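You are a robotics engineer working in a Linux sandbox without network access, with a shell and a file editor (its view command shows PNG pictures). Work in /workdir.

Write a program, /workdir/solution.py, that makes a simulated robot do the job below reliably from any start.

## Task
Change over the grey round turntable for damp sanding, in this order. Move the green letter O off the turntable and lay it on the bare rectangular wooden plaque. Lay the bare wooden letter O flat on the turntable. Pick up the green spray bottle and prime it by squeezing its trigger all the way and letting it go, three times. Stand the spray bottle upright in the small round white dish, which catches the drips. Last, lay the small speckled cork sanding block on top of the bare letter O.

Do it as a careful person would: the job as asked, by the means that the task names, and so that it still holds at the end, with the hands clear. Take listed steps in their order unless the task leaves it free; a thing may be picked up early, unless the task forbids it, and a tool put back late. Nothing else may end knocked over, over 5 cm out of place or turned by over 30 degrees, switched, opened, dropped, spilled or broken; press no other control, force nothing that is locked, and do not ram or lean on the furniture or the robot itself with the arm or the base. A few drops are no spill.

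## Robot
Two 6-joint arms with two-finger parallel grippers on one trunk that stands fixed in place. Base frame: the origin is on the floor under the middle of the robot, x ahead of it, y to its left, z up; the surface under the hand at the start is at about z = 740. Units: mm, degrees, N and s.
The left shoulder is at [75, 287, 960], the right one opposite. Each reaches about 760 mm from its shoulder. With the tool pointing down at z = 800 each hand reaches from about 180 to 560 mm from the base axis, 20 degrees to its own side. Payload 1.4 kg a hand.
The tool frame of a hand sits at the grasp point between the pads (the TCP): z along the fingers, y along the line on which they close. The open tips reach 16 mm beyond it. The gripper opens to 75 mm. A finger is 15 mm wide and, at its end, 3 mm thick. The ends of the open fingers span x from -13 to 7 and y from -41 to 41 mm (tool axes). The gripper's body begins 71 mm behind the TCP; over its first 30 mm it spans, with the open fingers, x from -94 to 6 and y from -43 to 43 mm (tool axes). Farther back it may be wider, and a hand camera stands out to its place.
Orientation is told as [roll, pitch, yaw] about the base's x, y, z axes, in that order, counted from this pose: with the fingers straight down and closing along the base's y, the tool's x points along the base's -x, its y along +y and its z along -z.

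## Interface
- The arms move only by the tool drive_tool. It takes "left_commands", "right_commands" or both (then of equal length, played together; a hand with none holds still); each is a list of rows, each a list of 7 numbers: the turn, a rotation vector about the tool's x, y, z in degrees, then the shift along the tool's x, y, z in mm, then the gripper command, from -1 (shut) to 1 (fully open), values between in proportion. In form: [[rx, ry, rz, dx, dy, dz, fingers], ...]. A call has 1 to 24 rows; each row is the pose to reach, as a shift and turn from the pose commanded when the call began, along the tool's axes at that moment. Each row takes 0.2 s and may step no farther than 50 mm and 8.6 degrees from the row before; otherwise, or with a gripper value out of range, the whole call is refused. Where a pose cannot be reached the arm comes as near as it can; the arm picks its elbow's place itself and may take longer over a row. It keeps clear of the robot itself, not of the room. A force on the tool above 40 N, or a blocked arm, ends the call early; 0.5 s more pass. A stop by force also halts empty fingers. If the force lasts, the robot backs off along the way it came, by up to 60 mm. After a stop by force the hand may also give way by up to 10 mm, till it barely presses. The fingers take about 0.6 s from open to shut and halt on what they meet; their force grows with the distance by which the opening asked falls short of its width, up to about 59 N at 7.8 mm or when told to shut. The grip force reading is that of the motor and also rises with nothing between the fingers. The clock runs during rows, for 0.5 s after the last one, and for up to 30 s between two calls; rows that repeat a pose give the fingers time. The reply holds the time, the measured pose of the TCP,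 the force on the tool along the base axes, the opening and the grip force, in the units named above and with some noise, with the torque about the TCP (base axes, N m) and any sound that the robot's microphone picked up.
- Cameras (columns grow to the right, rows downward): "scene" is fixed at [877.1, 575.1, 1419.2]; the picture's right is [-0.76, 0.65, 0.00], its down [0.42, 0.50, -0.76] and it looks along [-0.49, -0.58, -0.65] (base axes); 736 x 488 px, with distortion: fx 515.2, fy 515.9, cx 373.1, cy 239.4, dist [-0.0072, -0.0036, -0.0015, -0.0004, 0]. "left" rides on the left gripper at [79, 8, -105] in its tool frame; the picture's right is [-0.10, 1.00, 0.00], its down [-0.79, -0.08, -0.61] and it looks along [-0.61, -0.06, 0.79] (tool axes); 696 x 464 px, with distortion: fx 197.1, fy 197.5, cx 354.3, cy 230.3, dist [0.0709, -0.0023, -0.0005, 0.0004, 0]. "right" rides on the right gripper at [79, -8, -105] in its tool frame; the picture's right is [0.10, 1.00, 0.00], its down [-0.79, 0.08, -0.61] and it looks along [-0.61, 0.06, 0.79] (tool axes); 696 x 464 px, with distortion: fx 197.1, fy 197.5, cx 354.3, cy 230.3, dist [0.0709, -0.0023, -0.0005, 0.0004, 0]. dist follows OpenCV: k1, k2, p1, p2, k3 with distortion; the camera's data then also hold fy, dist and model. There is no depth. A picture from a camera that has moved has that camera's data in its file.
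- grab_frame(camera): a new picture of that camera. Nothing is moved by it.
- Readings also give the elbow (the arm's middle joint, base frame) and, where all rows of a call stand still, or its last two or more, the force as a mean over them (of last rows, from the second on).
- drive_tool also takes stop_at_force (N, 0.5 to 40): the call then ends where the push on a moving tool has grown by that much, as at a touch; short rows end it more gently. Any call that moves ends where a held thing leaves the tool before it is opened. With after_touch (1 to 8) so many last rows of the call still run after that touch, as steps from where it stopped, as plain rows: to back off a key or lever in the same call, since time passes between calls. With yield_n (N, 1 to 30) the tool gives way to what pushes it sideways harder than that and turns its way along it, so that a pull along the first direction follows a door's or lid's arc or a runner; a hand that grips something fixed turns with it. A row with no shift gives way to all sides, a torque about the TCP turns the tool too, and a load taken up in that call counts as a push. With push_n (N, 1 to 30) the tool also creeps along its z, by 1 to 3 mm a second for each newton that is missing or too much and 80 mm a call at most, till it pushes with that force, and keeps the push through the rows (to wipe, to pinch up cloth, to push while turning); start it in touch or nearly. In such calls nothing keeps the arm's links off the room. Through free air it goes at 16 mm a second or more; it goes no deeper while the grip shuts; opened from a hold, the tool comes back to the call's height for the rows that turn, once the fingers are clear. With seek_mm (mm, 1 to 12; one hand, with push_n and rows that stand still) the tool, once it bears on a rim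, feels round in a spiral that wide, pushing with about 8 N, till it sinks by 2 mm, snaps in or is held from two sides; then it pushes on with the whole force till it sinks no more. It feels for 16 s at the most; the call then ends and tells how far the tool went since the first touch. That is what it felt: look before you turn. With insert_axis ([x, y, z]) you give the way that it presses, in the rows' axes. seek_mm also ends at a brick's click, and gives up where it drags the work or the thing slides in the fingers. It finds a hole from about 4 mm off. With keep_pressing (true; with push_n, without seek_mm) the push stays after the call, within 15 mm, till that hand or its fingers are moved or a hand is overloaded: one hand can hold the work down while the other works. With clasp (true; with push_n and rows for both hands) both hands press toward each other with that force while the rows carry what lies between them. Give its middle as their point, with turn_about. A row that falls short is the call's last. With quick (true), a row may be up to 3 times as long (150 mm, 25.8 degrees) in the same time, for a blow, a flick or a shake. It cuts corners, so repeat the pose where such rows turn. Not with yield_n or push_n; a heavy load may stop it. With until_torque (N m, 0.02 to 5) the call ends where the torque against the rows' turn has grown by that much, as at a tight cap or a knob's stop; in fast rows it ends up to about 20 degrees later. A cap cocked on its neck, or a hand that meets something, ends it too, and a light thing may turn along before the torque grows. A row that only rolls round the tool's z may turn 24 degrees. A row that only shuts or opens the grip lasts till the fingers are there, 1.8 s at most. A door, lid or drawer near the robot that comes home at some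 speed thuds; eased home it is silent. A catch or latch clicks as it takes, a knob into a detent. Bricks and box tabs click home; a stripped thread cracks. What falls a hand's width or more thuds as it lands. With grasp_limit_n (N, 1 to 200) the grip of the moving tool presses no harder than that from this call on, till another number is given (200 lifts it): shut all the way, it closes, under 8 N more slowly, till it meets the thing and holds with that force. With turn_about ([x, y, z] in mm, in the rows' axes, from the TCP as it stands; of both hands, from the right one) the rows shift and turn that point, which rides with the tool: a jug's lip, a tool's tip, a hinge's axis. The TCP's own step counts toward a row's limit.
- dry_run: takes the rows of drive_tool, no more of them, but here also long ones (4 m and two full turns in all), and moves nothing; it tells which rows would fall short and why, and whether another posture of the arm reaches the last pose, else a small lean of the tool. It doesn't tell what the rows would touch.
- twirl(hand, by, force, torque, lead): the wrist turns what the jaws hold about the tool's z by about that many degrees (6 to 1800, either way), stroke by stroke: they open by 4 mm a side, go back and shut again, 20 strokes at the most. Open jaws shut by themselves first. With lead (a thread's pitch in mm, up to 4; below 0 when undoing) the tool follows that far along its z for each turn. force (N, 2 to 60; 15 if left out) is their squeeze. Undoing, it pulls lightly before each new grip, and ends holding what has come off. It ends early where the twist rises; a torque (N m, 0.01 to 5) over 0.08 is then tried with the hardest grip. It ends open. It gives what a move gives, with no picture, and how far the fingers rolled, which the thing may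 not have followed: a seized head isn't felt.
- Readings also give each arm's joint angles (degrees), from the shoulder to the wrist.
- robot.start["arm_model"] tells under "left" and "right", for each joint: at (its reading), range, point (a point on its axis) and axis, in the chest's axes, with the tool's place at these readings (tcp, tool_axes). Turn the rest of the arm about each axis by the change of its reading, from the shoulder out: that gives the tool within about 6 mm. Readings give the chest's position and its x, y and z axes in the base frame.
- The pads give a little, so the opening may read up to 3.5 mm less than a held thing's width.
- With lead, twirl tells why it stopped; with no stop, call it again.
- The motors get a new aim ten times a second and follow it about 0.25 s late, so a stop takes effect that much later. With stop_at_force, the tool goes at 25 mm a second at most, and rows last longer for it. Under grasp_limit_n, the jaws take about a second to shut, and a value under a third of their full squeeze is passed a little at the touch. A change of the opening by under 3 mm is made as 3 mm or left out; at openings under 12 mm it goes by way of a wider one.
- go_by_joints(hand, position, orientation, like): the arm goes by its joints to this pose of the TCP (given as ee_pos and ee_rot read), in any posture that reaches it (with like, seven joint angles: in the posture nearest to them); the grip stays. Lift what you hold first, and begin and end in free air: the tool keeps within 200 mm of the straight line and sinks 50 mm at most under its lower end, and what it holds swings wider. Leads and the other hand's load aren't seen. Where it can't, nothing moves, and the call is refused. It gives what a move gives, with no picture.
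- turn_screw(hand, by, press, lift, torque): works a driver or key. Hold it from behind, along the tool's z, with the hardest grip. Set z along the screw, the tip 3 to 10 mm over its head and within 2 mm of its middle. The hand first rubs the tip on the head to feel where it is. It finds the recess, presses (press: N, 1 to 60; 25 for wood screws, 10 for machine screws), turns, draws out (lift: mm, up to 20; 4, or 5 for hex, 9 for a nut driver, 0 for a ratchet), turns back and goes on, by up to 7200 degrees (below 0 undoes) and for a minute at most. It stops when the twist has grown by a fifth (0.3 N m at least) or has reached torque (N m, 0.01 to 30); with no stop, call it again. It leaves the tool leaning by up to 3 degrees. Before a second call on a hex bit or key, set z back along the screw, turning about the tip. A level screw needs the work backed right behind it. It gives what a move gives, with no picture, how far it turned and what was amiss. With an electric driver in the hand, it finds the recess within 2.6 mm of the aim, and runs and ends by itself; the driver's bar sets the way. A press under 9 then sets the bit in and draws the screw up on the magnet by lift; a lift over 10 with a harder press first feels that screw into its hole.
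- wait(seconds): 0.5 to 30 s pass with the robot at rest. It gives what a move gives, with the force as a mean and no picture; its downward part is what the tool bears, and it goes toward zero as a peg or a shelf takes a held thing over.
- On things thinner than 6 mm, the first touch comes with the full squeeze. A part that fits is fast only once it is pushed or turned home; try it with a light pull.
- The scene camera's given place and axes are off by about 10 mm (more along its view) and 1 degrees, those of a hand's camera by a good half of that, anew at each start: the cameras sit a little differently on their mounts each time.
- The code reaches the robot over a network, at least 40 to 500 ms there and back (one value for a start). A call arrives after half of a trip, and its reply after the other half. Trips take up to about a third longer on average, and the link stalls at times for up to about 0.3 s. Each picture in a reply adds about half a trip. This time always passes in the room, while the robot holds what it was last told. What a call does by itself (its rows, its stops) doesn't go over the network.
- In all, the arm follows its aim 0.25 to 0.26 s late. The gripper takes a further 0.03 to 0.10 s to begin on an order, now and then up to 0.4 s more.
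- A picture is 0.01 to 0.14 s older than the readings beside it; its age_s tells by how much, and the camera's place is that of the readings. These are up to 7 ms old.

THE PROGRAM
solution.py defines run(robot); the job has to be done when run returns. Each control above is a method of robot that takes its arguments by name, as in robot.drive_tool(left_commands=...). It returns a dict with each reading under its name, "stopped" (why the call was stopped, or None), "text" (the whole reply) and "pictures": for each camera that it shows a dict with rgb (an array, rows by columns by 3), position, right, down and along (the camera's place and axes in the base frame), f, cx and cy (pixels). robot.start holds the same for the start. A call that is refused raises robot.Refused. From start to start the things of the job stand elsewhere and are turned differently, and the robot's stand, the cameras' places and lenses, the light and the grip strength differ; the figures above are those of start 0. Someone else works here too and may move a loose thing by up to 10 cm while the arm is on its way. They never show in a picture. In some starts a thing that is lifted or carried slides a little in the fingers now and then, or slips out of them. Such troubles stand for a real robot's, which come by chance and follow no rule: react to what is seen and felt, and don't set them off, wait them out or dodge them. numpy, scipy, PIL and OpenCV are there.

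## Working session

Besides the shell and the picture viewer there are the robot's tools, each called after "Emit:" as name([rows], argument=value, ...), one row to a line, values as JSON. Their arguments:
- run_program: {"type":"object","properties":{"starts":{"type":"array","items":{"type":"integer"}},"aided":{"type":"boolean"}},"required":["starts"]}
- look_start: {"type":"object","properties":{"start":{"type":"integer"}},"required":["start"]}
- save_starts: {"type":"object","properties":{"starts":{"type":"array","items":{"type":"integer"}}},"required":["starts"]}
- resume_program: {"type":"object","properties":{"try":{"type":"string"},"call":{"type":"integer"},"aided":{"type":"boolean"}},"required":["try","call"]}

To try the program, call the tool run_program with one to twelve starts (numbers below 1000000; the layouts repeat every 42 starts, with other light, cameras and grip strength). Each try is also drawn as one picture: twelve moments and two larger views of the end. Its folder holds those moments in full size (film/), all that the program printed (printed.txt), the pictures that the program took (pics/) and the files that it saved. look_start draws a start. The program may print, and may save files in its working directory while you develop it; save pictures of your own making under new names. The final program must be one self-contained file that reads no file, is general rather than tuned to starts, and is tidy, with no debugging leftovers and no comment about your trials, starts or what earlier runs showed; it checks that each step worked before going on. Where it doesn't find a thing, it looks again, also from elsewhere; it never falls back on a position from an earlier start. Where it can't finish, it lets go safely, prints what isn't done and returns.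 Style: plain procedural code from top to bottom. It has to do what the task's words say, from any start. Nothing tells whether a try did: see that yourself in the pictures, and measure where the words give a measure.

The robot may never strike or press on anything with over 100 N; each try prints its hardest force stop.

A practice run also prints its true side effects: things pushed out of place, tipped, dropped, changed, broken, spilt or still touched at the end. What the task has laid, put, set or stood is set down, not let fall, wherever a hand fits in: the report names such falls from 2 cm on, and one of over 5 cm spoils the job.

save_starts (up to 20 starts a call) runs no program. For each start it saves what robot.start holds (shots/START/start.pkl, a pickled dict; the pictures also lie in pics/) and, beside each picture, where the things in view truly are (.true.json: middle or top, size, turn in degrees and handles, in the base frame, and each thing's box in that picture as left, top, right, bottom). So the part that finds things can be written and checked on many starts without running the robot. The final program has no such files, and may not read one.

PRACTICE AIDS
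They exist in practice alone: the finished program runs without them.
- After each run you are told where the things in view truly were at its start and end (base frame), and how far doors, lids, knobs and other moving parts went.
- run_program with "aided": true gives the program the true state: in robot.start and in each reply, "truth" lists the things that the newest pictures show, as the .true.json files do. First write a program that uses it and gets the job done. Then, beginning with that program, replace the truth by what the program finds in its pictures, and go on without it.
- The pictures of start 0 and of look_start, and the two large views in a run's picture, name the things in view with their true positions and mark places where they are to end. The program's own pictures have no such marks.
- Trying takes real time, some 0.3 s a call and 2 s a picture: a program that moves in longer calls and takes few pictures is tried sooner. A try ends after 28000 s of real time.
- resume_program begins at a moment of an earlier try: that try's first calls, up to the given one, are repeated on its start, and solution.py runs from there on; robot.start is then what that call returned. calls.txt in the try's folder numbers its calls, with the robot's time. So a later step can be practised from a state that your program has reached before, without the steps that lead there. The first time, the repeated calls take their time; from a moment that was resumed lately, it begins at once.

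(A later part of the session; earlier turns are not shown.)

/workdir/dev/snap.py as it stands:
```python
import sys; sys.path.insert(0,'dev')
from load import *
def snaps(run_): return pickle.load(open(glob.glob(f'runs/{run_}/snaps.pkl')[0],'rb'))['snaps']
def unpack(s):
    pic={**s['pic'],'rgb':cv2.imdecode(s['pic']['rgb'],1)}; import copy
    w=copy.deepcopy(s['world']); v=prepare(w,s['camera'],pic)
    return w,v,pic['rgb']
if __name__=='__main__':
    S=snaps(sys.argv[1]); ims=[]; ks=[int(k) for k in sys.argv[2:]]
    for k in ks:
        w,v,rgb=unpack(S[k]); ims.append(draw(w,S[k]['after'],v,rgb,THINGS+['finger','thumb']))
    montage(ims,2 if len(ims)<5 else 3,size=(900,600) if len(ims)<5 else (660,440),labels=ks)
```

Emit:
run_program(starts=[4069,4070,4071,4072,4073,4074,4075,4076,4077,4078,4079,4080])

```text
start 4069: the program ran to its end; ended at 644 s after 367 calls; force stops 0; side effects: none; picture: runs/069_start4069/film.png
truly, at the start (base frame, mm): ring letter middle [631.0, -230.0, 813.0], turned -129.0 degrees; bare plaque middle [726.0, -80.0, 749.0], turned 137.0 degrees; bare oh letter middle [277.0, -153.0, 755.0], turned -44.0 degrees; banding wheel top top [636.0, -198.0, 798.0], turned -135.0 degrees; water mister middle [595.0, 51.0, 852.0], turned 163.0 degrees; small spray bottle trigger middle [624.0, 42.0, 920.0], turned to -0.0 degrees (shut 0.0, open 20.0); mixing dish middle [738.0, 222.0, 754.0], turned 171.0 degrees; sanding block middle [442.0, -91.0, 755.0], turned -21.0 degrees; mosaic letter middle [171.0, -492.0, 755.0], turned -135.0 degrees; stencilled tee letter middle [258.0, -400.0, 755.0], turned -135.0 degrees; jar lid middle [355.0, -659.0, 819.0], turned 160.0 degrees; tub lid middle [117.0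, -667.0, 789.0], turned 171.0 degrees; sage paint jar middle [355.0, -659.0, 782.0], turned 160.0 degrees; filler tub middle [117.0, -667.0, 765.0], turned 171.0 degrees; stencilled serif letter middle [-21.0, -535.0, 755.0], turned -135.0 degrees; grey paintbrush middle [492.0, -567.0, 746.0], turned -57.0 degrees
truly, at the end (base frame, mm): ring letter middle [718.0, -37.0, 773.0], turned -77.0 degrees; bare plaque middle [727.0, -81.0, 749.0], turned 137.0 degrees; bare oh letter middle [627.0, -209.0, 813.0], turned -96.0 degrees; banding wheel top top [636.0, -198.0, 798.0], turned -130.0 degrees; water mister middle [747.0, 217.0, 862.0], turned 168.0 degrees; small spray bottle trigger middle [774.0, 207.0, 930.0], turned to -0.0 degrees (shut 0.0, open 20.0); mixing dish middle [742.0, 222.0, 754.0], turned 171.0 degrees; sanding block middle [633.0, -210.0, 844.0], turned -8.0 degrees; jar lid middle [355.0, -659.0, 819.0], turned 160.0 degrees; mosaic letter middle [171.0, -492.0, 755.0], turned -135.0 degrees; stencilled tee letter middle [258.0, -400.0, 755.0], turned -135.0 degrees; tub lid middle [117.0, -667.0, 789.0], turned 171.0 degrees; sage paint jar middle [355.0, -659.0, 782.0], turned 160.0 degrees; filler tub middle [117.0, -667.0, 765.0], turned 171.0 degrees; black paintbrush middle [298.0, -824.0, 829.0], turned -174.0 degrees; stencilled serif letter middle [-21.0, -535.0, 755.0], turned -135.0 degrees
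truly, parts that move: small spray bottle trigger turns from 0 (shut) to 20 (open) degrees: -0 at the start, -0 to 20 on the way, -0 at the end; banding wheel head turns from 0 (shut) to 360 (open) degrees: 0 at the start, -2.8 to 4.6 on the way, 4.6 at the end; glue gun trigger turns from 0 (shut) to 22 (open) degrees: -0 at the start, -0 to -0 on the way, -0 at the end
Trouble: the block met something before it was down
The turntable is changed over.

start 4070: the program ran to its end; ended at 464 s after 249 calls; force stops 0; side effects: none; picture: runs/069_start4070/film.png
truly, at the start (base frame, mm): ring letter middle [573.0, -228.0, 813.0], turned 49.0 degrees; bare plaque middle [695.0, -90.0, 749.0], turned -28.0 degrees; bare oh letter middle [345.0, -204.0, 755.0], turned 112.0 degrees; banding wheel top top [601.0, -233.0, 798.0], turned -135.0 degrees; water mister middle [414.0, 78.0, 852.0], turned -23.0 degrees; small spray bottle trigger middle [385.0, 90.0, 920.0], turned to -0.0 degrees (shut 0.0, open 20.0); mixing dish middle [575.0, 94.0, 754.0], turned 117.0 degrees; sanding block middle [433.0, -93.0, 755.0], turned 132.0 degrees; stencilled tee letter middle [222.0, -436.0, 755.0], turned -135.0 degrees; banding wheel head middle [601.0, -233.0, 792.0], turned to -0.0 degrees (shut 0.0, open 360.0); banding wheel middle [601.0, -233.0, 762.0], turned -135.0 degrees; mosaic letter middle [135.0, -527.0, 755.0], turned -135.0 degrees
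truly, at the end (base frame, mm): ring letter middle [700.0, -75.0, 773.0], turned 81.0 degrees; bare plaque middle [697.0, -90.0, 749.0], turned -29.0 degrees; bare oh letter middle [603.0, -231.0, 813.0], turned 124.0 degrees; banding wheel top top [601.0, -233.0, 798.0], turned -135.0 degrees; water mister middle [567.0, 96.0, 862.0], turned -14.0 degrees; small spray bottle trigger middle [537.0, 103.0, 929.0], turned to -0.0 degrees (shut 0.0, open 20.0); mixing dish middle [576.0, 94.0, 754.0], turned 117.0 degrees; sanding block middle [604.0, -232.0, 844.0], turned 28.0 degrees; stencilled tee letter middle [222.0, -436.0, 755.0], turned -135.0 degrees; jar lid middle [319.0, -695.0, 819.0], turned 160.0 degrees; mosaic letter middle [135.0, -527.0, 755.0], turned -135.0 degrees; sage paint jar middle [319.0, -695.0, 782.0], turned 160.0 degrees; tub lid middle [81.0, -703.0, 789.0], turned 171.0 degrees; filler tub middle [81.0, -703.0, 765.0], turned 171.0 degrees; grey paintbrush middle [457.0, -603.0, 746.0], turned -57.0 degrees; crumpled glove middle [423.0, -719.0, 746.0]
truly, parts that move: small spray bottle trigger turns from 0 (shut) to 20 (open) degrees: -0 at the start, -0 to 20 on the way, -0 at the end; banding wheel head turns from 0 (shut) to 360 (open) degrees: -0 at the start, -0.5 to -0 on the way, -0.5 at the end
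Trouble: the right hand did not come in line with the block
The turntable is changed over.

start 4071: the program ran to its end; ended at 423 s after 237 calls; force stops 0; side effects: none; picture: runs/069_start4071/film.png
truly, at the start (base frame, mm): ring letter middle [570.0, 328.0, 813.0], turned -171.0 degrees; bare plaque middle [560.0, 510.0, 749.0], turned 0.0 degrees; bare oh letter middle [561.0, 91.0, 755.0], turned -108.0 degrees; banding wheel top top [590.0, 310.0, 798.0], turned -90.0 degrees; water mister middle [424.0, 335.0, 852.0], turned 177.0 degrees; small spray bottle trigger middle [455.0, 334.0, 920.0], turned to -0.0 degrees (shut 0.0, open 20.0); mixing dish middle [344.0, 523.0, 754.0], turned 163.0 degrees; sanding block middle [291.0, 321.0, 755.0], turned 172.0 degrees; mosaic letter middle [468.0, -227.0, 755.0], turned -90.0 degrees; stencilled serif letter middle [363.0, -393.0, 755.0], turned -90.0 degrees; filler crumb middle [319.0, -348.0, 741.0], turned -90.0 degrees; tub lid middle [554.0, -389.0, 789.0], turned -144.0 degrees; filler tub middle [554.0, -389.0, 765.0], turned -144.0 degrees; stencilled tee letter middle [465.0, -101.0, 755.0], turned -90.0 degrees; daisy letter middle [488.0, -526.0, 758.0], turned -90.0 degrees; filler crumb middle [386.0, -11.0, 741.0], turned 14.0 degrees
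truly, at the end (base frame, mm): ring letter middle [559.0, 510.0, 773.0], turned -90.0 degrees; bare plaque middle [560.0, 510.0, 749.0], turned 0.0 degrees; bare oh letter middle [589.0, 309.0, 813.0], turned -72.0 degrees; water mister middle [352.0, 517.0, 862.0], turned 165.0 degrees; small spray bottle trigger middle [381.0, 507.0, 929.0], turned to -0.0 degrees (shut 0.0, open 20.0); mixing dish middle [345.0, 523.0, 754.0], turned 163.0 degrees; sanding block middle [590.0, 309.0, 844.0], turned -66.0 degrees; stencilled serif letter middle [363.0, -393.0, 755.0], turned -90.0 degrees; daisy letter middle [488.0, -526.0, 758.0], turned -90.0 degrees; tub lid middle [554.0, -389.0, 789.0], turned -144.0 degrees; bare aitch letter middle [540.0, 635.0, 755.0], turned -93.0 degrees
truly, parts that move: small spray bottle trigger turns from 0 (shut) to 20 (open) degrees: -0 at the start, -0 to 20 on the way, -0 at the end; banding wheel head turns from 0 (shut) to 360 (open) degrees: -0 at the start, -0 to 15.6 on the way, 15.6 at the end
Trouble: the bare O slipped out of the left hand
The turntable is changed over.

start 4072: the program ran to its end; ended at 517 s after 273 calls; force stops 0; side effects: none; picture: runs/069_start4072/film.png
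truly, at the start (base frame, mm): ring letter middle [502.0, 321.0, 813.0], turned 2.0 degrees; bare plaque middle [604.0, 499.0, 749.0], turned 8.0 degrees; bare oh letter middle [446.0, 51.0, 755.0], turned 64.0 degrees; banding wheel top top [540.0, 310.0, 798.0], turned -90.0 degrees; water mister middle [256.0, 402.0, 852.0], turned -167.0 degrees; small spray bottle trigger middle [286.0, 409.0, 920.0], turned to -0.0 degrees (shut 0.0, open 20.0); mixing dish middle [184.0, 646.0, 754.0], turned 179.0 degrees; sanding block middle [304.0, 215.0, 755.0], turned 86.0 degrees; stencilled tee letter middle [415.0, -101.0, 755.0], turned -90.0 degrees; banding wheel head middle [540.0, 310.0, 792.0], turned to -0.0 degrees (shut 0.0, open 360.0); banding wheel middle [540.0, 310.0, 762.0], turned -90.0 degrees; mosaic letter middle [418.0, -227.0, 755.0], turned -90.0 degrees; bare aitch letter middle [490.0, 635.0, 755.0], turned -93.0 degrees; filler crumb middle [269.0, -348.0, 741.0], turned -90.0 degrees
truly, at the end (base frame, mm): ring letter middle [604.0, 500.0, 773.0], turned -82.0 degrees; bare plaque middle [604.0, 499.0, 749.0], turned 8.0 degrees; bare oh letter middle [540.0, 308.0, 813.0], turned 85.0 degrees; water mister middle [192.0, 646.0, 862.0], turned -161.0 degrees; small spray bottle trigger middle [220.0, 654.0, 930.0], turned to -0.0 degrees (shut 0.0, open 20.0); mixing dish middle [185.0, 646.0, 754.0], turned 179.0 degrees; sanding block middle [542.0, 308.0, 844.0], turned 174.0 degrees; stencilled serif letter middle [313.0, -393.0, 755.0], turned -90.0 degrees; daisy letter middle [438.0, -526.0, 758.0], turned -90.0 degrees; tub lid middle [504.0, -389.0, 789.0], turned -144.0 degrees; bare aitch letter middle [490.0, 635.0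, 755.0], turned -93.0 degrees; filler tub middle [504.0, -389.0, 765.0], turned -144.0 degrees; flowered mug middle [511.0, -695.0, 791.0], turned -154.0 degrees; mosaic letter middle [418.0, -227.0, 755.0], turned -90.0 degrees; banding wheel head middle [540.0, 310.0, 792.0], turned to 2.2 degrees (shut 0.0, open 360.0)
truly, parts that move: small spray bottle trigger turns from 0 (shut) to 20 (open) degrees: -0 at the start, -0 to 20 on the way, -0 at the end; banding wheel head turns from 0 (shut) to 360 (open) degrees: -0 at the start, -0 to 2.2 on the way, 2.2 at the end
The turntable is changed over.

start 4073: the program ran to its end; ended at 498 s after 231 calls; force stops 0; side effects: none; picture: runs/069_start4073/film.png
truly, at the start (base frame, mm): ring letter middle [559.0, 292.0, 813.0], turned 161.0 degrees; bare plaque middle [591.0, 490.0, 749.0], turned 0.0 degrees; bare oh letter middle [365.0, 95.0, 755.0], turned -163.0 degrees; banding wheel top top [540.0, 310.0, 798.0], turned -90.0 degrees; water mister middle [207.0, 432.0, 852.0], turned -81.0 degrees; small spray bottle trigger middle [202.0, 463.0, 920.0], turned to -0.0 degrees (shut 0.0, open 20.0); mixing dish middle [341.0, 519.0, 754.0], turned 4.0 degrees; sanding block middle [311.0, 300.0, 755.0], turned 154.0 degrees; stencilled tee letter middle [415.0, -101.0, 755.0], turned -90.0 degrees; banding wheel head middle [540.0, 310.0, 792.0], turned to 0.0 degrees (shut 0.0, open 360.0); banding wheel middle [540.0, 310.0, 762.0], turned -90.0 degrees; mosaic letter middle [418.0, -227.0, 755.0], turned -90.0 degrees; filler crumb middle [269.0, -348.0, 741.0], turned -90.0 degrees
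truly, at the end (base frame, mm): ring letter middle [591.0, 490.0, 773.0], turned 90.0 degrees; bare plaque middle [591.0, 490.0, 749.0], turned 0.0 degrees; bare oh letter middle [539.0, 310.0, 813.0], turned -24.0 degrees; water mister middle [350.0, 516.0, 862.0], turned 180.0 degrees; small spray bottle trigger middle [380.0, 514.0, 930.0], turned to -0.0 degrees (shut 0.0, open 20.0); mixing dish middle [343.0, 520.0, 754.0], turned 4.0 degrees; sanding block middle [541.0, 311.0, 844.0], turned -120.0 degrees; stencilled serif letter middle [313.0, -393.0, 755.0], turned -90.0 degrees; daisy letter middle [438.0, -526.0, 758.0], turned -90.0 degrees; tub lid middle [504.0, -389.0, 789.0], turned -144.0 degrees; bare aitch letter middle [490.0, 635.0, 755.0], turned -93.0 degrees; filler tub middle [504.0, -389.0, 765.0], turned -144.0 degrees; flowered mug middle [511.0, -695.0, 791.0], turned -154.0 degrees; mosaic letter middle [418.0, -227.0, 755.0], turned -90.0 degrees; banding wheel head middle [540.0, 310.0, 792.0], turned to 0.8 degrees (shut 0.0, open 360.0)
truly, parts that move: small spray bottle trigger turns from 0 (shut) to 20 (open) degrees: -0 at the start, -0 to 20 on the way, -0 at the end; banding wheel head turns from 0 (shut) to 360 (open) degrees: 0 at the start, 0 to 0.8 on the way, 0.8 at the end
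Trouble: the bare O is not where it was
The turntable is changed over.

start 4074: the program ran to its end; ended at 507 s after 256 calls; force stops 0; side effects: none; picture: runs/069_start4074/film.png
truly, at the start (base frame, mm): ring letter middle [608.0, -172.0, 813.0], turned 1.0 degrees; bare plaque middle [688.0, -22.0, 749.0], turned -38.0 degrees; bare oh letter middle [337.0, -218.0, 755.0], turned 6.0 degrees; banding wheel top top [601.0, -163.0, 798.0], turned -135.0 degrees; water mister middle [524.0, 80.0, 852.0], turned 149.0 degrees; small spray bottle trigger middle [550.0, 64.0, 920.0], turned to -0.0 degrees (shut 0.0, open 20.0); mixing dish middle [591.0, 282.0, 754.0], turned -137.0 degrees; sanding block middle [311.0, -3.0, 755.0], turned 140.0 degrees; jar lid middle [319.0, -624.0, 819.0], turned 160.0 degrees; stencilled tee letter middle [222.0, -365.0, 755.0], turned -135.0 degrees; mosaic letter middle [135.0, -457.0, 755.0], turned -135.0 degrees; sage paint jar middle [319.0, -624.0, 782.0], turned 160.0 degrees; tub lid middle [81.0, -632.0, 789.0], turned 171.0 degrees; grey paintbrush middle [457.0, -532.0, 746.0], turned -57.0 degrees; crumpled glove middle [423.0, -648.0, 746.0]; black paintbrush middle [263.0, -789.0, 829.0], turned -174.0 degrees
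truly, at the end (base frame, mm): ring letter middle [695.0, 7.0, 773.0], turned -63.0 degrees; bare plaque middle [688.0, -21.0, 749.0], turned -38.0 degrees; bare oh letter middle [600.0, -164.0, 813.0], turned -49.0 degrees; water mister middle [597.0, 282.0, 861.0], turned 177.0 degrees; small spray bottle trigger middle [629.0, 281.0, 929.0], turned to -0.0 degrees (shut 0.0, open 20.0); mixing dish middle [588.0, 281.0, 754.0], turned -139.0 degrees; sanding block middle [602.0, -164.0, 844.0], turned 40.0 degrees; jar lid middle [319.0, -624.0, 819.0], turned 160.0 degrees; sage paint jar middle [319.0, -624.0, 782.0], turned 160.0 degrees; mosaic letter middle [135.0, -457.0, 755.0], turned -135.0 degrees; stencilled tee letter middle [222.0, -365.0, 755.0], turned -135.0 degrees; tub lid middle [81.0, -632.0, 789.0], turned 171.0 degrees; filler tub middle [81.0, -632.0, 765.0], turned 171.0 degrees; black paintbrush middle [263.0, -789.0, 829.0], turned -174.0 degrees; jar lid middle [114.0, -775.0, 805.0], turned -142.0 degrees; grey paintbrush middle [457.0, -532.0, 746.0], turned -57.0 degrees
truly, parts that move: small spray bottle trigger turns from 0 (shut) to 20 (open) degrees: -0 at the start, -0 to 20 on the way, -0 at the end; banding wheel head turns from 0 (shut) to 360 (open) degrees: 0 at the start, -1.3 to 0.4 on the way, 0.2 at the end
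Trouble: the block is not where it was
The turntable is changed over.

start 4075: the program ran to its end; ended at 389 s after 245 calls; force stops 0; side effects: none; picture: runs/069_start4075/film.png
truly, at the start (base frame, mm): ring letter middle [626.0, 18.0, 813.0], turned -170.0 degrees; bare plaque middle [670.0, 169.0, 749.0], turned 9.0 degrees; bare oh letter middle [507.0, -190.0, 755.0], turned -83.0 degrees; banding wheel top top [640.0, 10.0, 798.0], turned -90.0 degrees; water mister middle [445.0, 97.0, 852.0], turned 96.0 degrees; small spray bottle trigger middle [448.0, 67.0, 920.0], turned to -0.0 degrees (shut 0.0, open 20.0); mixing dish middle [419.0, 363.0, 754.0], turned 143.0 degrees; sanding block middle [293.0, -114.0, 755.0], turned 82.0 degrees; mosaic letter middle [518.0, -527.0, 755.0], turned -90.0 degrees; stencilled tee letter middle [515.0, -401.0, 755.0], turned -90.0 degrees; stencilled serif letter middle [413.0, -693.0, 755.0], turned -90.0 degrees; bare aitch letter middle [590.0, 335.0, 755.0], turned -93.0 degrees; banding wheel head middle [640.0, 10.0, 792.0], turned to -0.0 degrees (shut 0.0, open 360.0); banding wheel middle [640.0, 10.0, 762.0], turned -90.0 degrees
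truly, at the end (base frame, mm): ring letter middle [672.0, 188.0, 773.0], turned -120.0 degrees; bare plaque middle [673.0, 168.0, 749.0], turned 8.0 degrees; bare oh letter middle [627.0, 8.0, 813.0], turned -77.0 degrees; water mister middle [430.0, 366.0, 861.0], turned 179.0 degrees; small spray bottle trigger middle [462.0, 369.0, 929.0], turned to -0.0 degrees (shut 0.0, open 20.0); mixing dish middle [420.0, 363.0, 754.0], turned 143.0 degrees; sanding block middle [631.0, 9.0, 844.0], turned 15.0 degrees; stencilled serif letter middle [413.0, -693.0, 755.0], turned -90.0 degrees; mosaic letter middle [518.0, -527.0, 755.0], turned -90.0 degrees; stencilled tee letter middle [515.0, -401.0, 755.0], turned -90.0 degrees; bare ell letter middle [590.0, 478.0, 755.0], turned -90.0 degrees
truly, parts that move: small spray bottle trigger turns from 0 (shut) to 20 (open) degrees: -0 at the start, -0 to 20 on the way, -0 at the end; banding wheel head turns from 0 (shut) to 360 (open) degrees: -0 at the start, -0 to 3.7 on the way, 3.7 at the end; glue gun trigger turns from 0 (shut) to 22 (open) degrees: -0 at the start, -0 to -0 on the way, -0 at the end
The turntable is changed over.

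start 4076: the program ran to its end; ended at 510 s after 299 calls; force stops 0; side effects: none; picture: runs/069_start4076/film.png
truly, at the start (base frame, mm): ring letter middle [584.0, -195.0, 813.0], turned 47.0 degrees; bare plaque middle [657.0, 8.0, 749.0], turned -46.0 degrees; bare oh letter middle [386.0, -273.0, 755.0], turned 77.0 degrees; banding wheel top top [601.0, -163.0, 798.0], turned -135.0 degrees; water mister middle [560.0, 185.0, 852.0], turned -135.0 degrees; small spray bottle trigger middle [581.0, 207.0, 920.0], turned to -0.0 degrees (shut 0.0, open 20.0); mixing dish middle [748.0, 258.0, 754.0], turned -132.0 degrees; sanding block middle [299.0, 29.0, 755.0], turned 20.0 degrees; jar lid middle [319.0, -624.0, 819.0], turned 160.0 degrees; stencilled tee letter middle [222.0, -365.0, 755.0], turned -135.0 degrees; mosaic letter middle [135.0, -457.0, 755.0], turned -135.0 degrees; sage paint jar middle [319.0, -624.0, 782.0], turned 160.0 degrees; tub lid middle [81.0, -632.0, 789.0], turned 171.0 degrees; grey paintbrush middle [457.0, -532.0, 746.0], turned -57.0 degrees; filler tub middle [81.0, -632.0, 765.0], turned 171.0 degrees; crumpled glove middle [423.0, -648.0, 746.0]
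truly, at the end (base frame, mm): ring letter middle [666.0, 11.0, 773.0], turned -135.0 degrees; bare plaque middle [657.0, 8.0, 749.0], turned -46.0 degrees; bare oh letter middle [602.0, -162.0, 813.0], turned 96.0 degrees; water mister middle [751.0, 257.0, 862.0], turned 178.0 degrees; small spray bottle trigger middle [777.0, 256.0, 932.0], turned to -0.0 degrees (shut 0.0, open 20.0); mixing dish middle [749.0, 258.0, 754.0], turned -132.0 degrees; sanding block middle [606.0, -161.0, 844.0], turned 4.0 degrees; jar lid middle [319.0, -624.0, 819.0], turned 160.0 degrees; sage paint jar middle [319.0, -624.0, 782.0], turned 160.0 degrees; mosaic letter middle [135.0, -457.0, 755.0], turned -135.0 degrees; tub lid middle [81.0, -632.0, 789.0], turned 171.0 degrees; stencilled tee letter middle [222.0, -365.0, 755.0], turned -135.0 degrees; filler tub middle [81.0, -632.0, 765.0], turned 171.0 degrees; black paintbrush middle [263.0, -789.0, 829.0], turned -174.0 degrees; jar lid middle [114.0, -775.0, 805.0], turned -142.0 degrees; grey paintbrush middle [457.0, -532.0, 746.0], turned -57.0 degrees
truly, parts that move: small spray bottle trigger turns from 0 (shut) to 20 (open) degrees: -0 at the start, -0 to 20 on the way, -0 at the end; banding wheel head turns from 0 (shut) to 360 (open) degrees: 0 at the start, -0.8 to 2.6 on the way, 2.6 at the end; glue gun trigger turns from 0 (shut) to 22 (open) degrees: -0 at the start, -0 to -0 on the way, -0 at the end; glue gun switch slides from 0 (shut) to 16 (open) mm: 0 at the start, 0 to 0 on the way, 0 at the end
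The turntable is changed over.

start 4077: the program ran to its end; ended at 849 s after 538 calls; force stops 0; side effects: none; picture: runs/069_start4077/film.png
truly, at the start (base frame, mm): ring letter middle [582.0, -170.0, 813.0], turned 100.0 degrees; bare plaque middle [698.0, 8.0, 749.0], turned 134.0 degrees; bare oh letter middle [284.0, -106.0, 755.0], turned -150.0 degrees; banding wheel top top [601.0, -163.0, 798.0], turned -135.0 degrees; water mister middle [487.0, 198.0, 852.0], turned -139.0 degrees; small spray bottle trigger middle [510.0, 218.0, 920.0], turned to -0.0 degrees (shut 0.0, open 20.0); mixing dish middle [691.0, 291.0, 754.0], turned -17.0 degrees; sanding block middle [517.0, 13.0, 755.0], turned 109.0 degrees; jar lid middle [319.0, -624.0, 819.0], turned 160.0 degrees; stencilled tee letter middle [222.0, -365.0, 755.0], turned -135.0 degrees; mosaic letter middle [135.0, -457.0, 755.0], turned -135.0 degrees; sage paint jar middle [319.0, -624.0, 782.0], turned 160.0 degrees; grey paintbrush middle [457.0, -532.0, 746.0], turned -57.0 degrees; tub lid middle [81.0, -632.0, 789.0], turned 171.0 degrees; crumpled glove middle [423.0, -648.0, 746.0]; black paintbrush middle [262.0, -789.0, 829.0], turned -174.0 degrees
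truly, at the end (base frame, mm): ring letter middle [694.0, 9.0, 773.0], turned 46.0 degrees; bare plaque middle [699.0, 7.0, 749.0], turned 134.0 degrees; bare oh letter middle [602.0, -165.0, 813.0], turned 99.0 degrees; banding wheel top top [601.0, -163.0, 798.0], turned -131.0 degrees; water mister middle [700.0, 288.0, 862.0], turned 174.0 degrees; small spray bottle trigger middle [732.0, 285.0, 929.0], turned to -0.0 degrees (shut 0.0, open 20.0); mixing dish middle [691.0, 291.0, 754.0], turned -16.0 degrees; sanding block middle [606.0, -167.0, 844.0], turned 6.0 degrees; jar lid middle [319.0, -624.0, 819.0], turned 160.0 degrees; sage paint jar middle [319.0, -624.0, 782.0], turned 160.0 degrees; mosaic letter middle [135.0, -457.0, 755.0], turned -135.0 degrees; tub lid middle [81.0, -632.0, 789.0], turned 171.0 degrees; stencilled tee letter middle [222.0, -365.0, 755.0], turned -135.0 degrees; filler tub middle [81.0, -632.0, 765.0], turned 171.0 degrees; black paintbrush middle [262.0, -789.0, 829.0], turned -174.0 degrees; jar lid middle [113.0, -775.0, 805.0], turned -142.0 degrees
truly, parts that move: small spray bottle trigger turns from 0 (shut) to 20 (open) degrees: -0 at the start, -0 to 20 on the way, -0 at the end; banding wheel head turns from 0 (shut) to 360 (open) degrees: -0 at the start, -0 to 4 on the way, 4 at the end; glue gun trigger turns from 0 (shut) to 22 (open) degrees: -0 at the start, -0 to -0 on the way, -0 at the end; glue gun switch slides from 0 (shut) to 16 (open) mm: 0 at the start, 0 to 0 on the way, 0 at the end
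Trouble: the fingers did not get round the trigger
Trouble: the bottle does not rest well on the dish
Trouble: the bottle does not rest well on the dish
Trouble: the block is not where it was
The turntable is changed over.

start 4078: the program ran to its end; ended at 996 s after 568 calls; force stops 0; side effects: none; picture: runs/069_start4078/film.png
truly, at the start (base frame, mm): ring letter middle [661.0, -146.0, 813.0], turned -32.0 degrees; bare plaque middle [718.0, 20.0, 749.0], turned -49.0 degrees; bare oh letter middle [416.0, -215.0, 755.0], turned -104.0 degrees; banding wheel top top [636.0, -127.0, 798.0], turned -135.0 degrees; water mister middle [492.0, 164.0, 852.0], turned 146.0 degrees; small spray bottle trigger middle [517.0, 146.0, 920.0], turned to -0.0 degrees (shut 0.0, open 20.0); mixing dish middle [748.0, 313.0, 754.0], turned 11.0 degrees; sanding block middle [395.0, 43.0, 755.0], turned -142.0 degrees; stencilled tee letter middle [257.0, -329.0, 755.0], turned -135.0 degrees; mosaic letter middle [171.0, -421.0, 755.0], turned -135.0 degrees; banding wheel head middle [636.0, -127.0, 792.0], turned to 0.0 degrees (shut 0.0, open 360.0); banding wheel middle [636.0, -127.0, 762.0], turned -135.0 degrees
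truly, at the end (base frame, mm): ring letter middle [719.0, 34.0, 773.0], turned -134.0 degrees; bare plaque middle [719.0, 20.0, 749.0], turned -49.0 degrees; bare oh letter middle [639.0, -127.0, 813.0], turned -74.0 degrees; water mister middle [758.0, 320.0, 861.0], turned -179.0 degrees; small spray bottle trigger middle [789.0, 326.0, 929.0], turned to -0.0 degrees (shut 0.0, open 20.0); mixing dish middle [750.0, 313.0, 754.0], turned 10.0 degrees; sanding block middle [646.0, -128.0, 844.0], turned -168.0 degrees; jar lid middle [355.0, -589.0, 819.0], turned 160.0 degrees; tub lid middle [117.0, -596.0, 789.0], turned 171.0 degrees; sage paint jar middle [355.0, -589.0, 782.0], turned 160.0 degrees; mosaic letter middle [171.0, -421.0, 755.0], turned -135.0 degrees; filler tub middle [117.0, -596.0, 765.0], turned 171.0 degrees; black paintbrush middle [298.0, -753.0, 829.0], turned -174.0 degrees; jar lid middle [149.0, -739.0, 805.0], turned -142.0 degrees; stencilled tee letter middle [257.0, -329.0, 755.0], turned -135.0 degrees; bottle cap middle [208.0, -846.0, 934.0], turned -164.0 degrees
truly, parts that move: small spray bottle trigger turns from 0 (shut) to 20 (open) degrees: -0 at the start, -0 to 20 on the way, -0 at the end; banding wheel head turns from 0 (shut) to 360 (open) degrees: 0 at the start, -1.7 to 2.9 on the way, 2.9 at the end; glue gun trigger turns from 0 (shut) to 22 (open) degrees: -0 at the start, -0 to -0 on the way, -0 at the end
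Trouble: the bottle slipped out of the left hand
The turntable is changed over.

start 4079: the program ran to its end; ended at 570 s after 308 calls; force stops 0; side effects: none; picture: runs/069_start4079/film.png
truly, at the start (base frame, mm): ring letter middle [622.0, -162.0, 813.0], turned 68.0 degrees; bare plaque middle [687.0, -4.0, 749.0], turned 135.0 degrees; bare oh letter middle [346.0, -260.0, 755.0], turned -128.0 degrees; banding wheel top top [601.0, -163.0, 798.0], turned -135.0 degrees; water mister middle [541.0, 209.0, 852.0], turned -122.0 degrees; small spray bottle trigger middle [557.0, 235.0, 920.0], turned to -0.0 degrees (shut 0.0, open 20.0); mixing dish middle [702.0, 243.0, 754.0], turned -41.0 degrees; sanding block middle [346.0, -54.0, 755.0], turned 144.0 degrees; jar lid middle [319.0, -624.0, 819.0], turned 160.0 degrees; stencilled tee letter middle [222.0, -365.0, 755.0], turned -135.0 degrees; mosaic letter middle [135.0, -457.0, 755.0], turned -135.0 degrees; sage paint jar middle [319.0, -624.0, 782.0], turned 160.0 degrees; tub lid middle [81.0, -632.0, 789.0], turned 171.0 degrees; grey paintbrush middle [457.0, -532.0, 746.0], turned -57.0 degrees; filler tub middle [81.0, -632.0, 765.0], turned 171.0 degrees; crumpled glove middle [423.0, -648.0, 746.0]
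truly, at the end (base frame, mm): ring letter middle [692.0, -6.0, 773.0], turned 45.0 degrees; bare plaque middle [688.0, -5.0, 749.0], turned 135.0 degrees; bare oh letter middle [603.0, -165.0, 813.0], turned -64.0 degrees; water mister middle [711.0, 240.0, 861.0], turned 173.0 degrees; small spray bottle trigger middle [741.0, 236.0, 930.0], turned to -0.0 degrees (shut 0.0, open 20.0); mixing dish middle [704.0, 242.0, 754.0], turned -41.0 degrees; sanding block middle [608.0, -166.0, 844.0], turned -154.0 degrees; jar lid middle [319.0, -624.0, 819.0], turned 160.0 degrees; sage paint jar middle [319.0, -624.0, 782.0], turned 160.0 degrees; mosaic letter middle [135.0, -457.0, 755.0], turned -135.0 degrees; stencilled tee letter middle [222.0, -365.0, 755.0], turned -135.0 degrees; tub lid middle [81.0, -632.0, 789.0], turned 171.0 degrees; filler tub middle [81.0, -632.0, 765.0], turned 171.0 degrees; black paintbrush middle [262.0, -789.0, 829.0], turned -174.0 degrees; grey paintbrush middle [457.0, -532.0, 746.0], turned -57.0 degrees; jar lid middle [113.0, -775.0, 805.0], turned -142.0 degrees
truly, parts that move: small spray bottle trigger turns from 0 (shut) to 20 (open) degrees: -0 at the start, -0 to 20 on the way, -0 at the end; banding wheel head turns from 0 (shut) to 360 (open) degrees: 0 at the start, 0 to 0.5 on the way, 0.5 at the end; glue gun trigger turns from 0 (shut) to 22 (open) degrees: -0 at the start, -0 to -0 on the way, -0 at the end
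The turntable is changed over.

start 4080: the program ran to its end; ended at 413 s after 243 calls; force stops 0; side effects: none; picture: runs/069_start4080/film.png
truly, at the start (base frame, mm): ring letter middle [678.0, -59.0, 813.0], turned -116.0 degrees; bare plaque middle [627.0, 120.0, 749.0], turned 6.0 degrees; bare oh letter middle [491.0, -260.0, 755.0], turned -157.0 degrees; banding wheel top top [690.0, -40.0, 798.0], turned -90.0 degrees; water mister middle [335.0, 61.0, 852.0], turned 87.0 degrees; small spray bottle trigger middle [333.0, 31.0, 920.0], turned to -0.0 degrees (shut 0.0, open 20.0); mixing dish middle [346.0, 192.0, 754.0], turned -104.0 degrees; sanding block middle [482.0, -34.0, 755.0], turned -154.0 degrees
truly, at the end (base frame, mm): ring letter middle [633.0, 127.0, 773.0], turned -84.0 degrees; bare plaque middle [628.0, 119.0, 749.0], turned 6.0 degrees; bare oh letter middle [672.0, -50.0, 813.0], turned -84.0 degrees; water mister middle [359.0, 195.0, 861.0], turned 165.0 degrees; small spray bottle trigger middle [391.0, 190.0, 928.0], turned to -0.0 degrees (shut 0.0, open 20.0); mixing dish middle [347.0, 191.0, 754.0], turned -104.0 degrees; sanding block middle [681.0, -47.0, 844.0], turned -157.0 degrees; stencilled serif letter middle [463.0, -743.0, 755.0], turned -90.0 degrees; mosaic letter middle [568.0, -577.0, 755.0], turned -90.0 degrees; stencilled tee letter middle [565.0, -451.0, 755.0], turned -90.0 degrees
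truly, parts that move: small spray bottle trigger turns from 0 (shut) to 20 (open) degrees: -0 at the start, -0 to 20 on the way, -0 at the end; banding wheel head turns from 0 (shut) to 360 (open) degrees: -0 at the start, -2.2 to -0 on the way, -2.2 at the end; glue gun trigger turns from 0 (shut) to 22 (open) degrees: -0 at the start, -0 to -0 on the way, -0 at the end
The turntable is changed over.
```

View /workdir/runs/069_start4069/film.png

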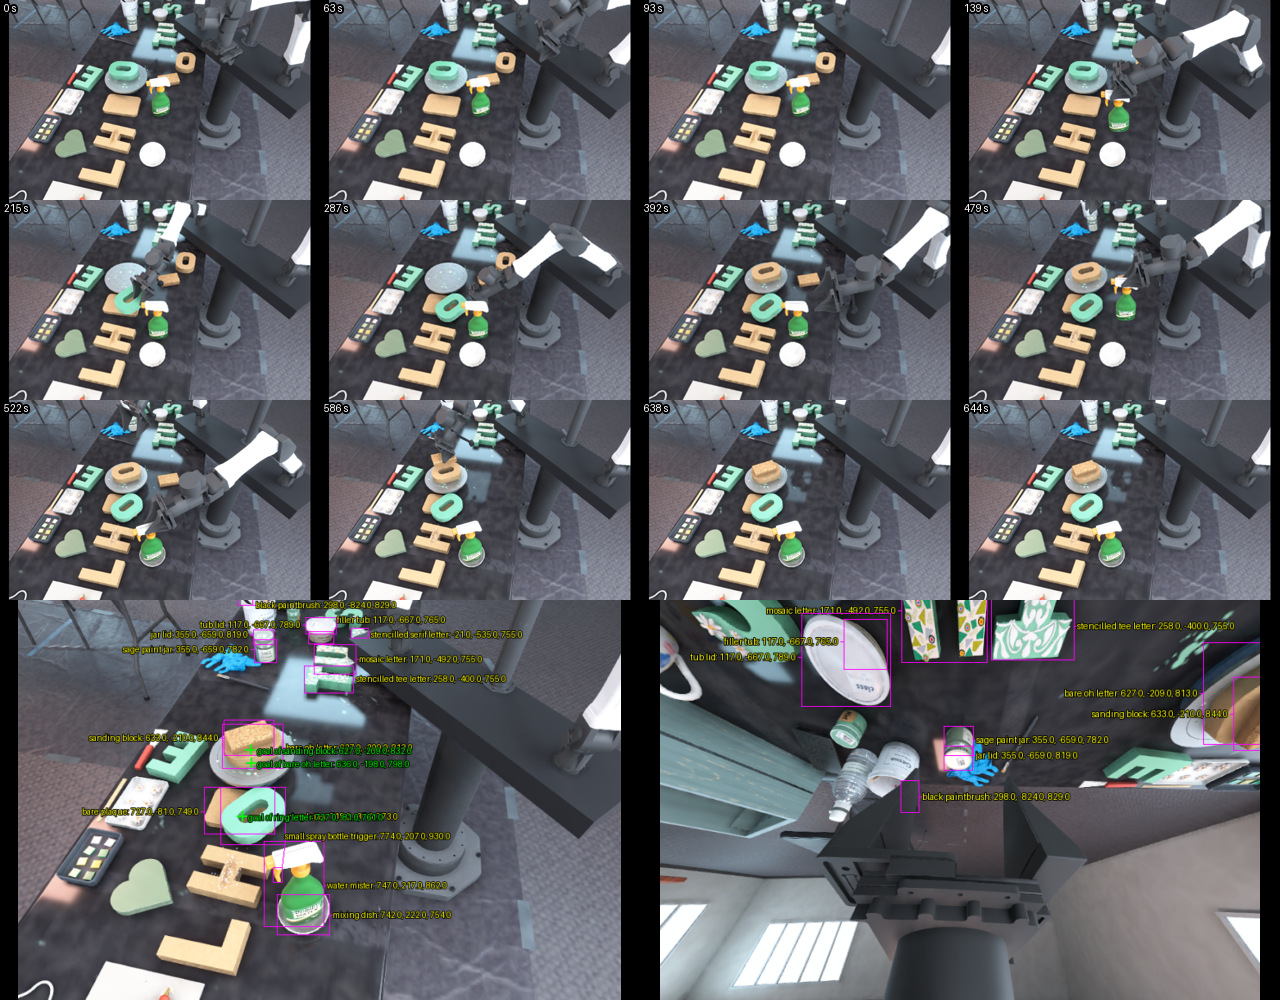

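View /workdir/runs/069_start4078/film.png

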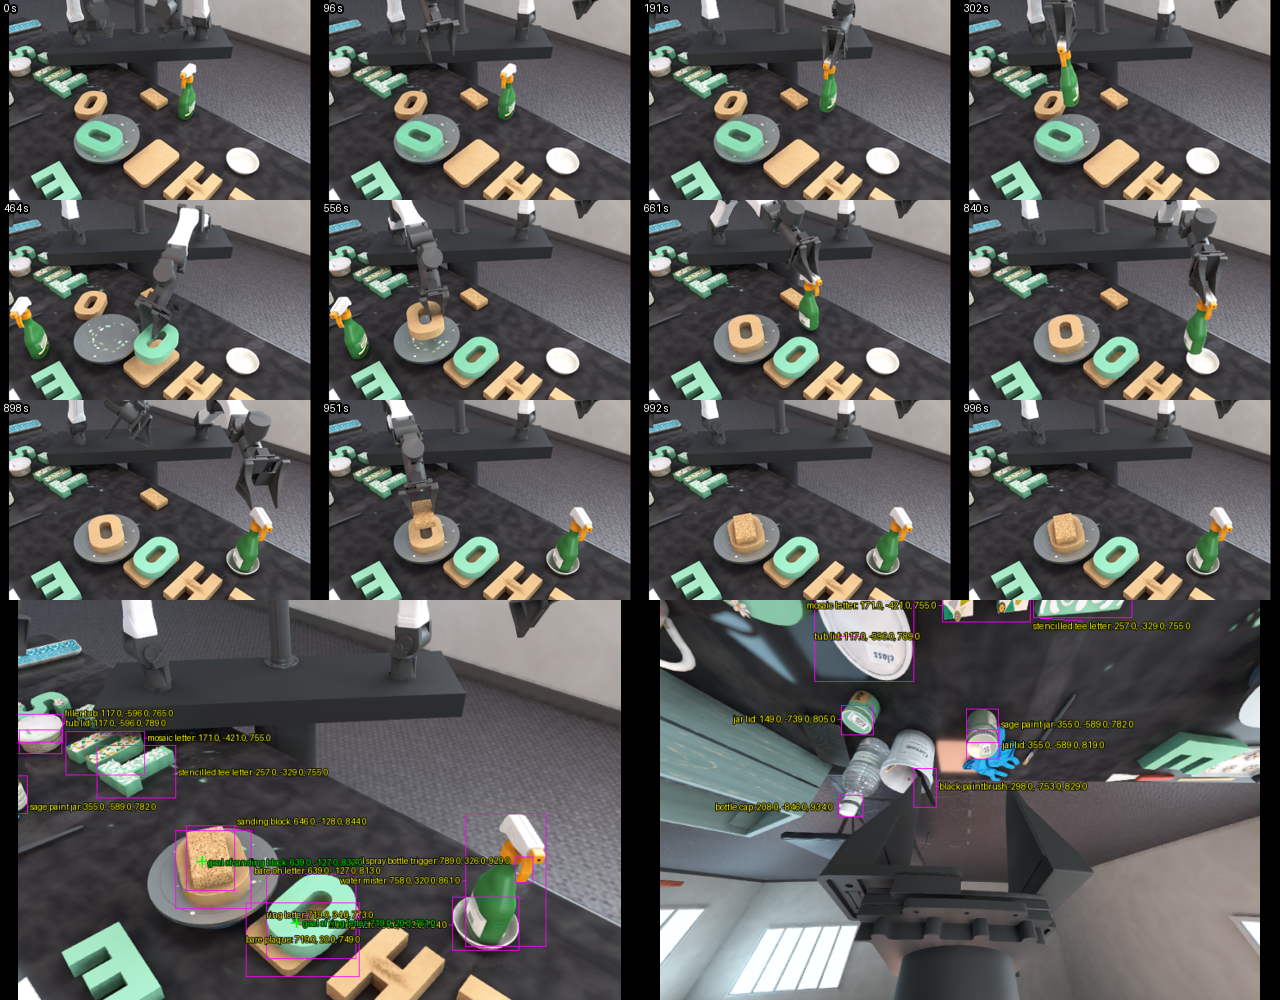

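```bash
cd /workdir; ls runs/069_start4077; head -5 runs/069_start4077/calls.txt; cat dev/stats.py | head -40
```

```text
calls.txt
film
film.png
pics
printed.txt
solution.py
1 12.4 s drive_tool
2 13.2 s go_by_joints
3 18.1 s drive_tool
4 19.2 s wait
5 19.3 s grab_frame
import sys; sys.path.insert(0,'dev')
from snap import *
MID={'bottle':[-8.7,0,112.5],'turntable':[0,0,58],'dish':[0,0,14],'plaque':[0,0,9]}
def errors(w,b,truth):
    d={t['name']:t for t in (truth['things'] if isinstance(truth,dict) else truth)}; E={}
    for k,n in NAMES.items():
        if n in d and k in b['place']: E[k]=apply(thing_pose(w,k,b),np.array([MID.get(k,[0,0,15.3])],float))[0]-np.array(d[n].get('centre',d[n].get('top')))
    c=np.median(list(E.values()),0) if E else 0
    return {k:norm(e-c) for k,e in E.items()}
def job(r):
    out=[]; last={}; rng=np.random.default_rng(0)
    for k,s in enumerate(snaps(r)):
        w,v,rgb=unpack(s); b=s['after']; key=s['camera']; sig=np.r_[v['angles']['left'],v['angles']['right']].round(-1).tobytes()
        if (key,sig) in last or not s['truth']: continue
        last[key,sig]=1
        E=errors(w,b,s['truth']); f,m=fit(b,v,THINGS+FINGERS,False)
        for n in THINGS:
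            if n in m and E.get(n,99)<6:
                q,tell=judge(f,v,n,m); h=b['holder'][n]
                cov=any(o!=n and o in b['place'] and norm(thing_pose(w,o,b)[:2,3]-thing_pose(w,n,b)[:2,3])<60 and thing_pose(w,o,b)[2,3]>thing_pose(w,n,b)[2,3] for o in THINGS)
                ctx='own' if h==key else 'held' if h else 'covered' if cov else 'onO' if n=='block' and thing_pose(w,n,b)[2,3]>800 else 'free'
                out.append((n,ctx,key=='scene',r,k,q/SURE[n],tell))
                if not h and n!='turntable' and rng.random()<0.3:
                    a=rng.uniform(0,6.28); T=pose(rng.uniform(35,100)*np.array([np.cos(a),np.sin(a),0]))@b['place'][n]
                    b2={**b,'place':{**b['place'],n:T}}; f2,m2=fit(b2,v,[n]); q,tell=judge(f2,v,n,m2)
                    out.append((n,'WRONG',key=='scene',r,k,q/SURE[n],tell))
    return out
if __name__=='__main__':
    from multiprocessing import Pool
    runs=[os.path.basename(p) for a in sys.argv[1:] for p in sorted(glob.glob(f'runs/{a}'))]
    R=sum(Pool(2).map(job,runs),[]); pickle.dump(R,open('/tmp/R.pkl','wb'))
    for n in THINGS:
        line=n
        for ctx in ('free','covered','onO','held','own','WRONG'):
            for sc in (True,False):
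                L=[r for r in R if r[:3]==(n,ctx,sc) and r[6]>0.5]
                if L:
                    a=np.array([r[5] for r in L])*100
                    line+=' | %s%s %d: '%(ctx,'S' if sc else 'H',len(L))+'/'.join('%.0f'%y for y in np.percentile(a,[50,90,100] if ctx=='WRONG' else [0,10,50]))
        print(line)
```

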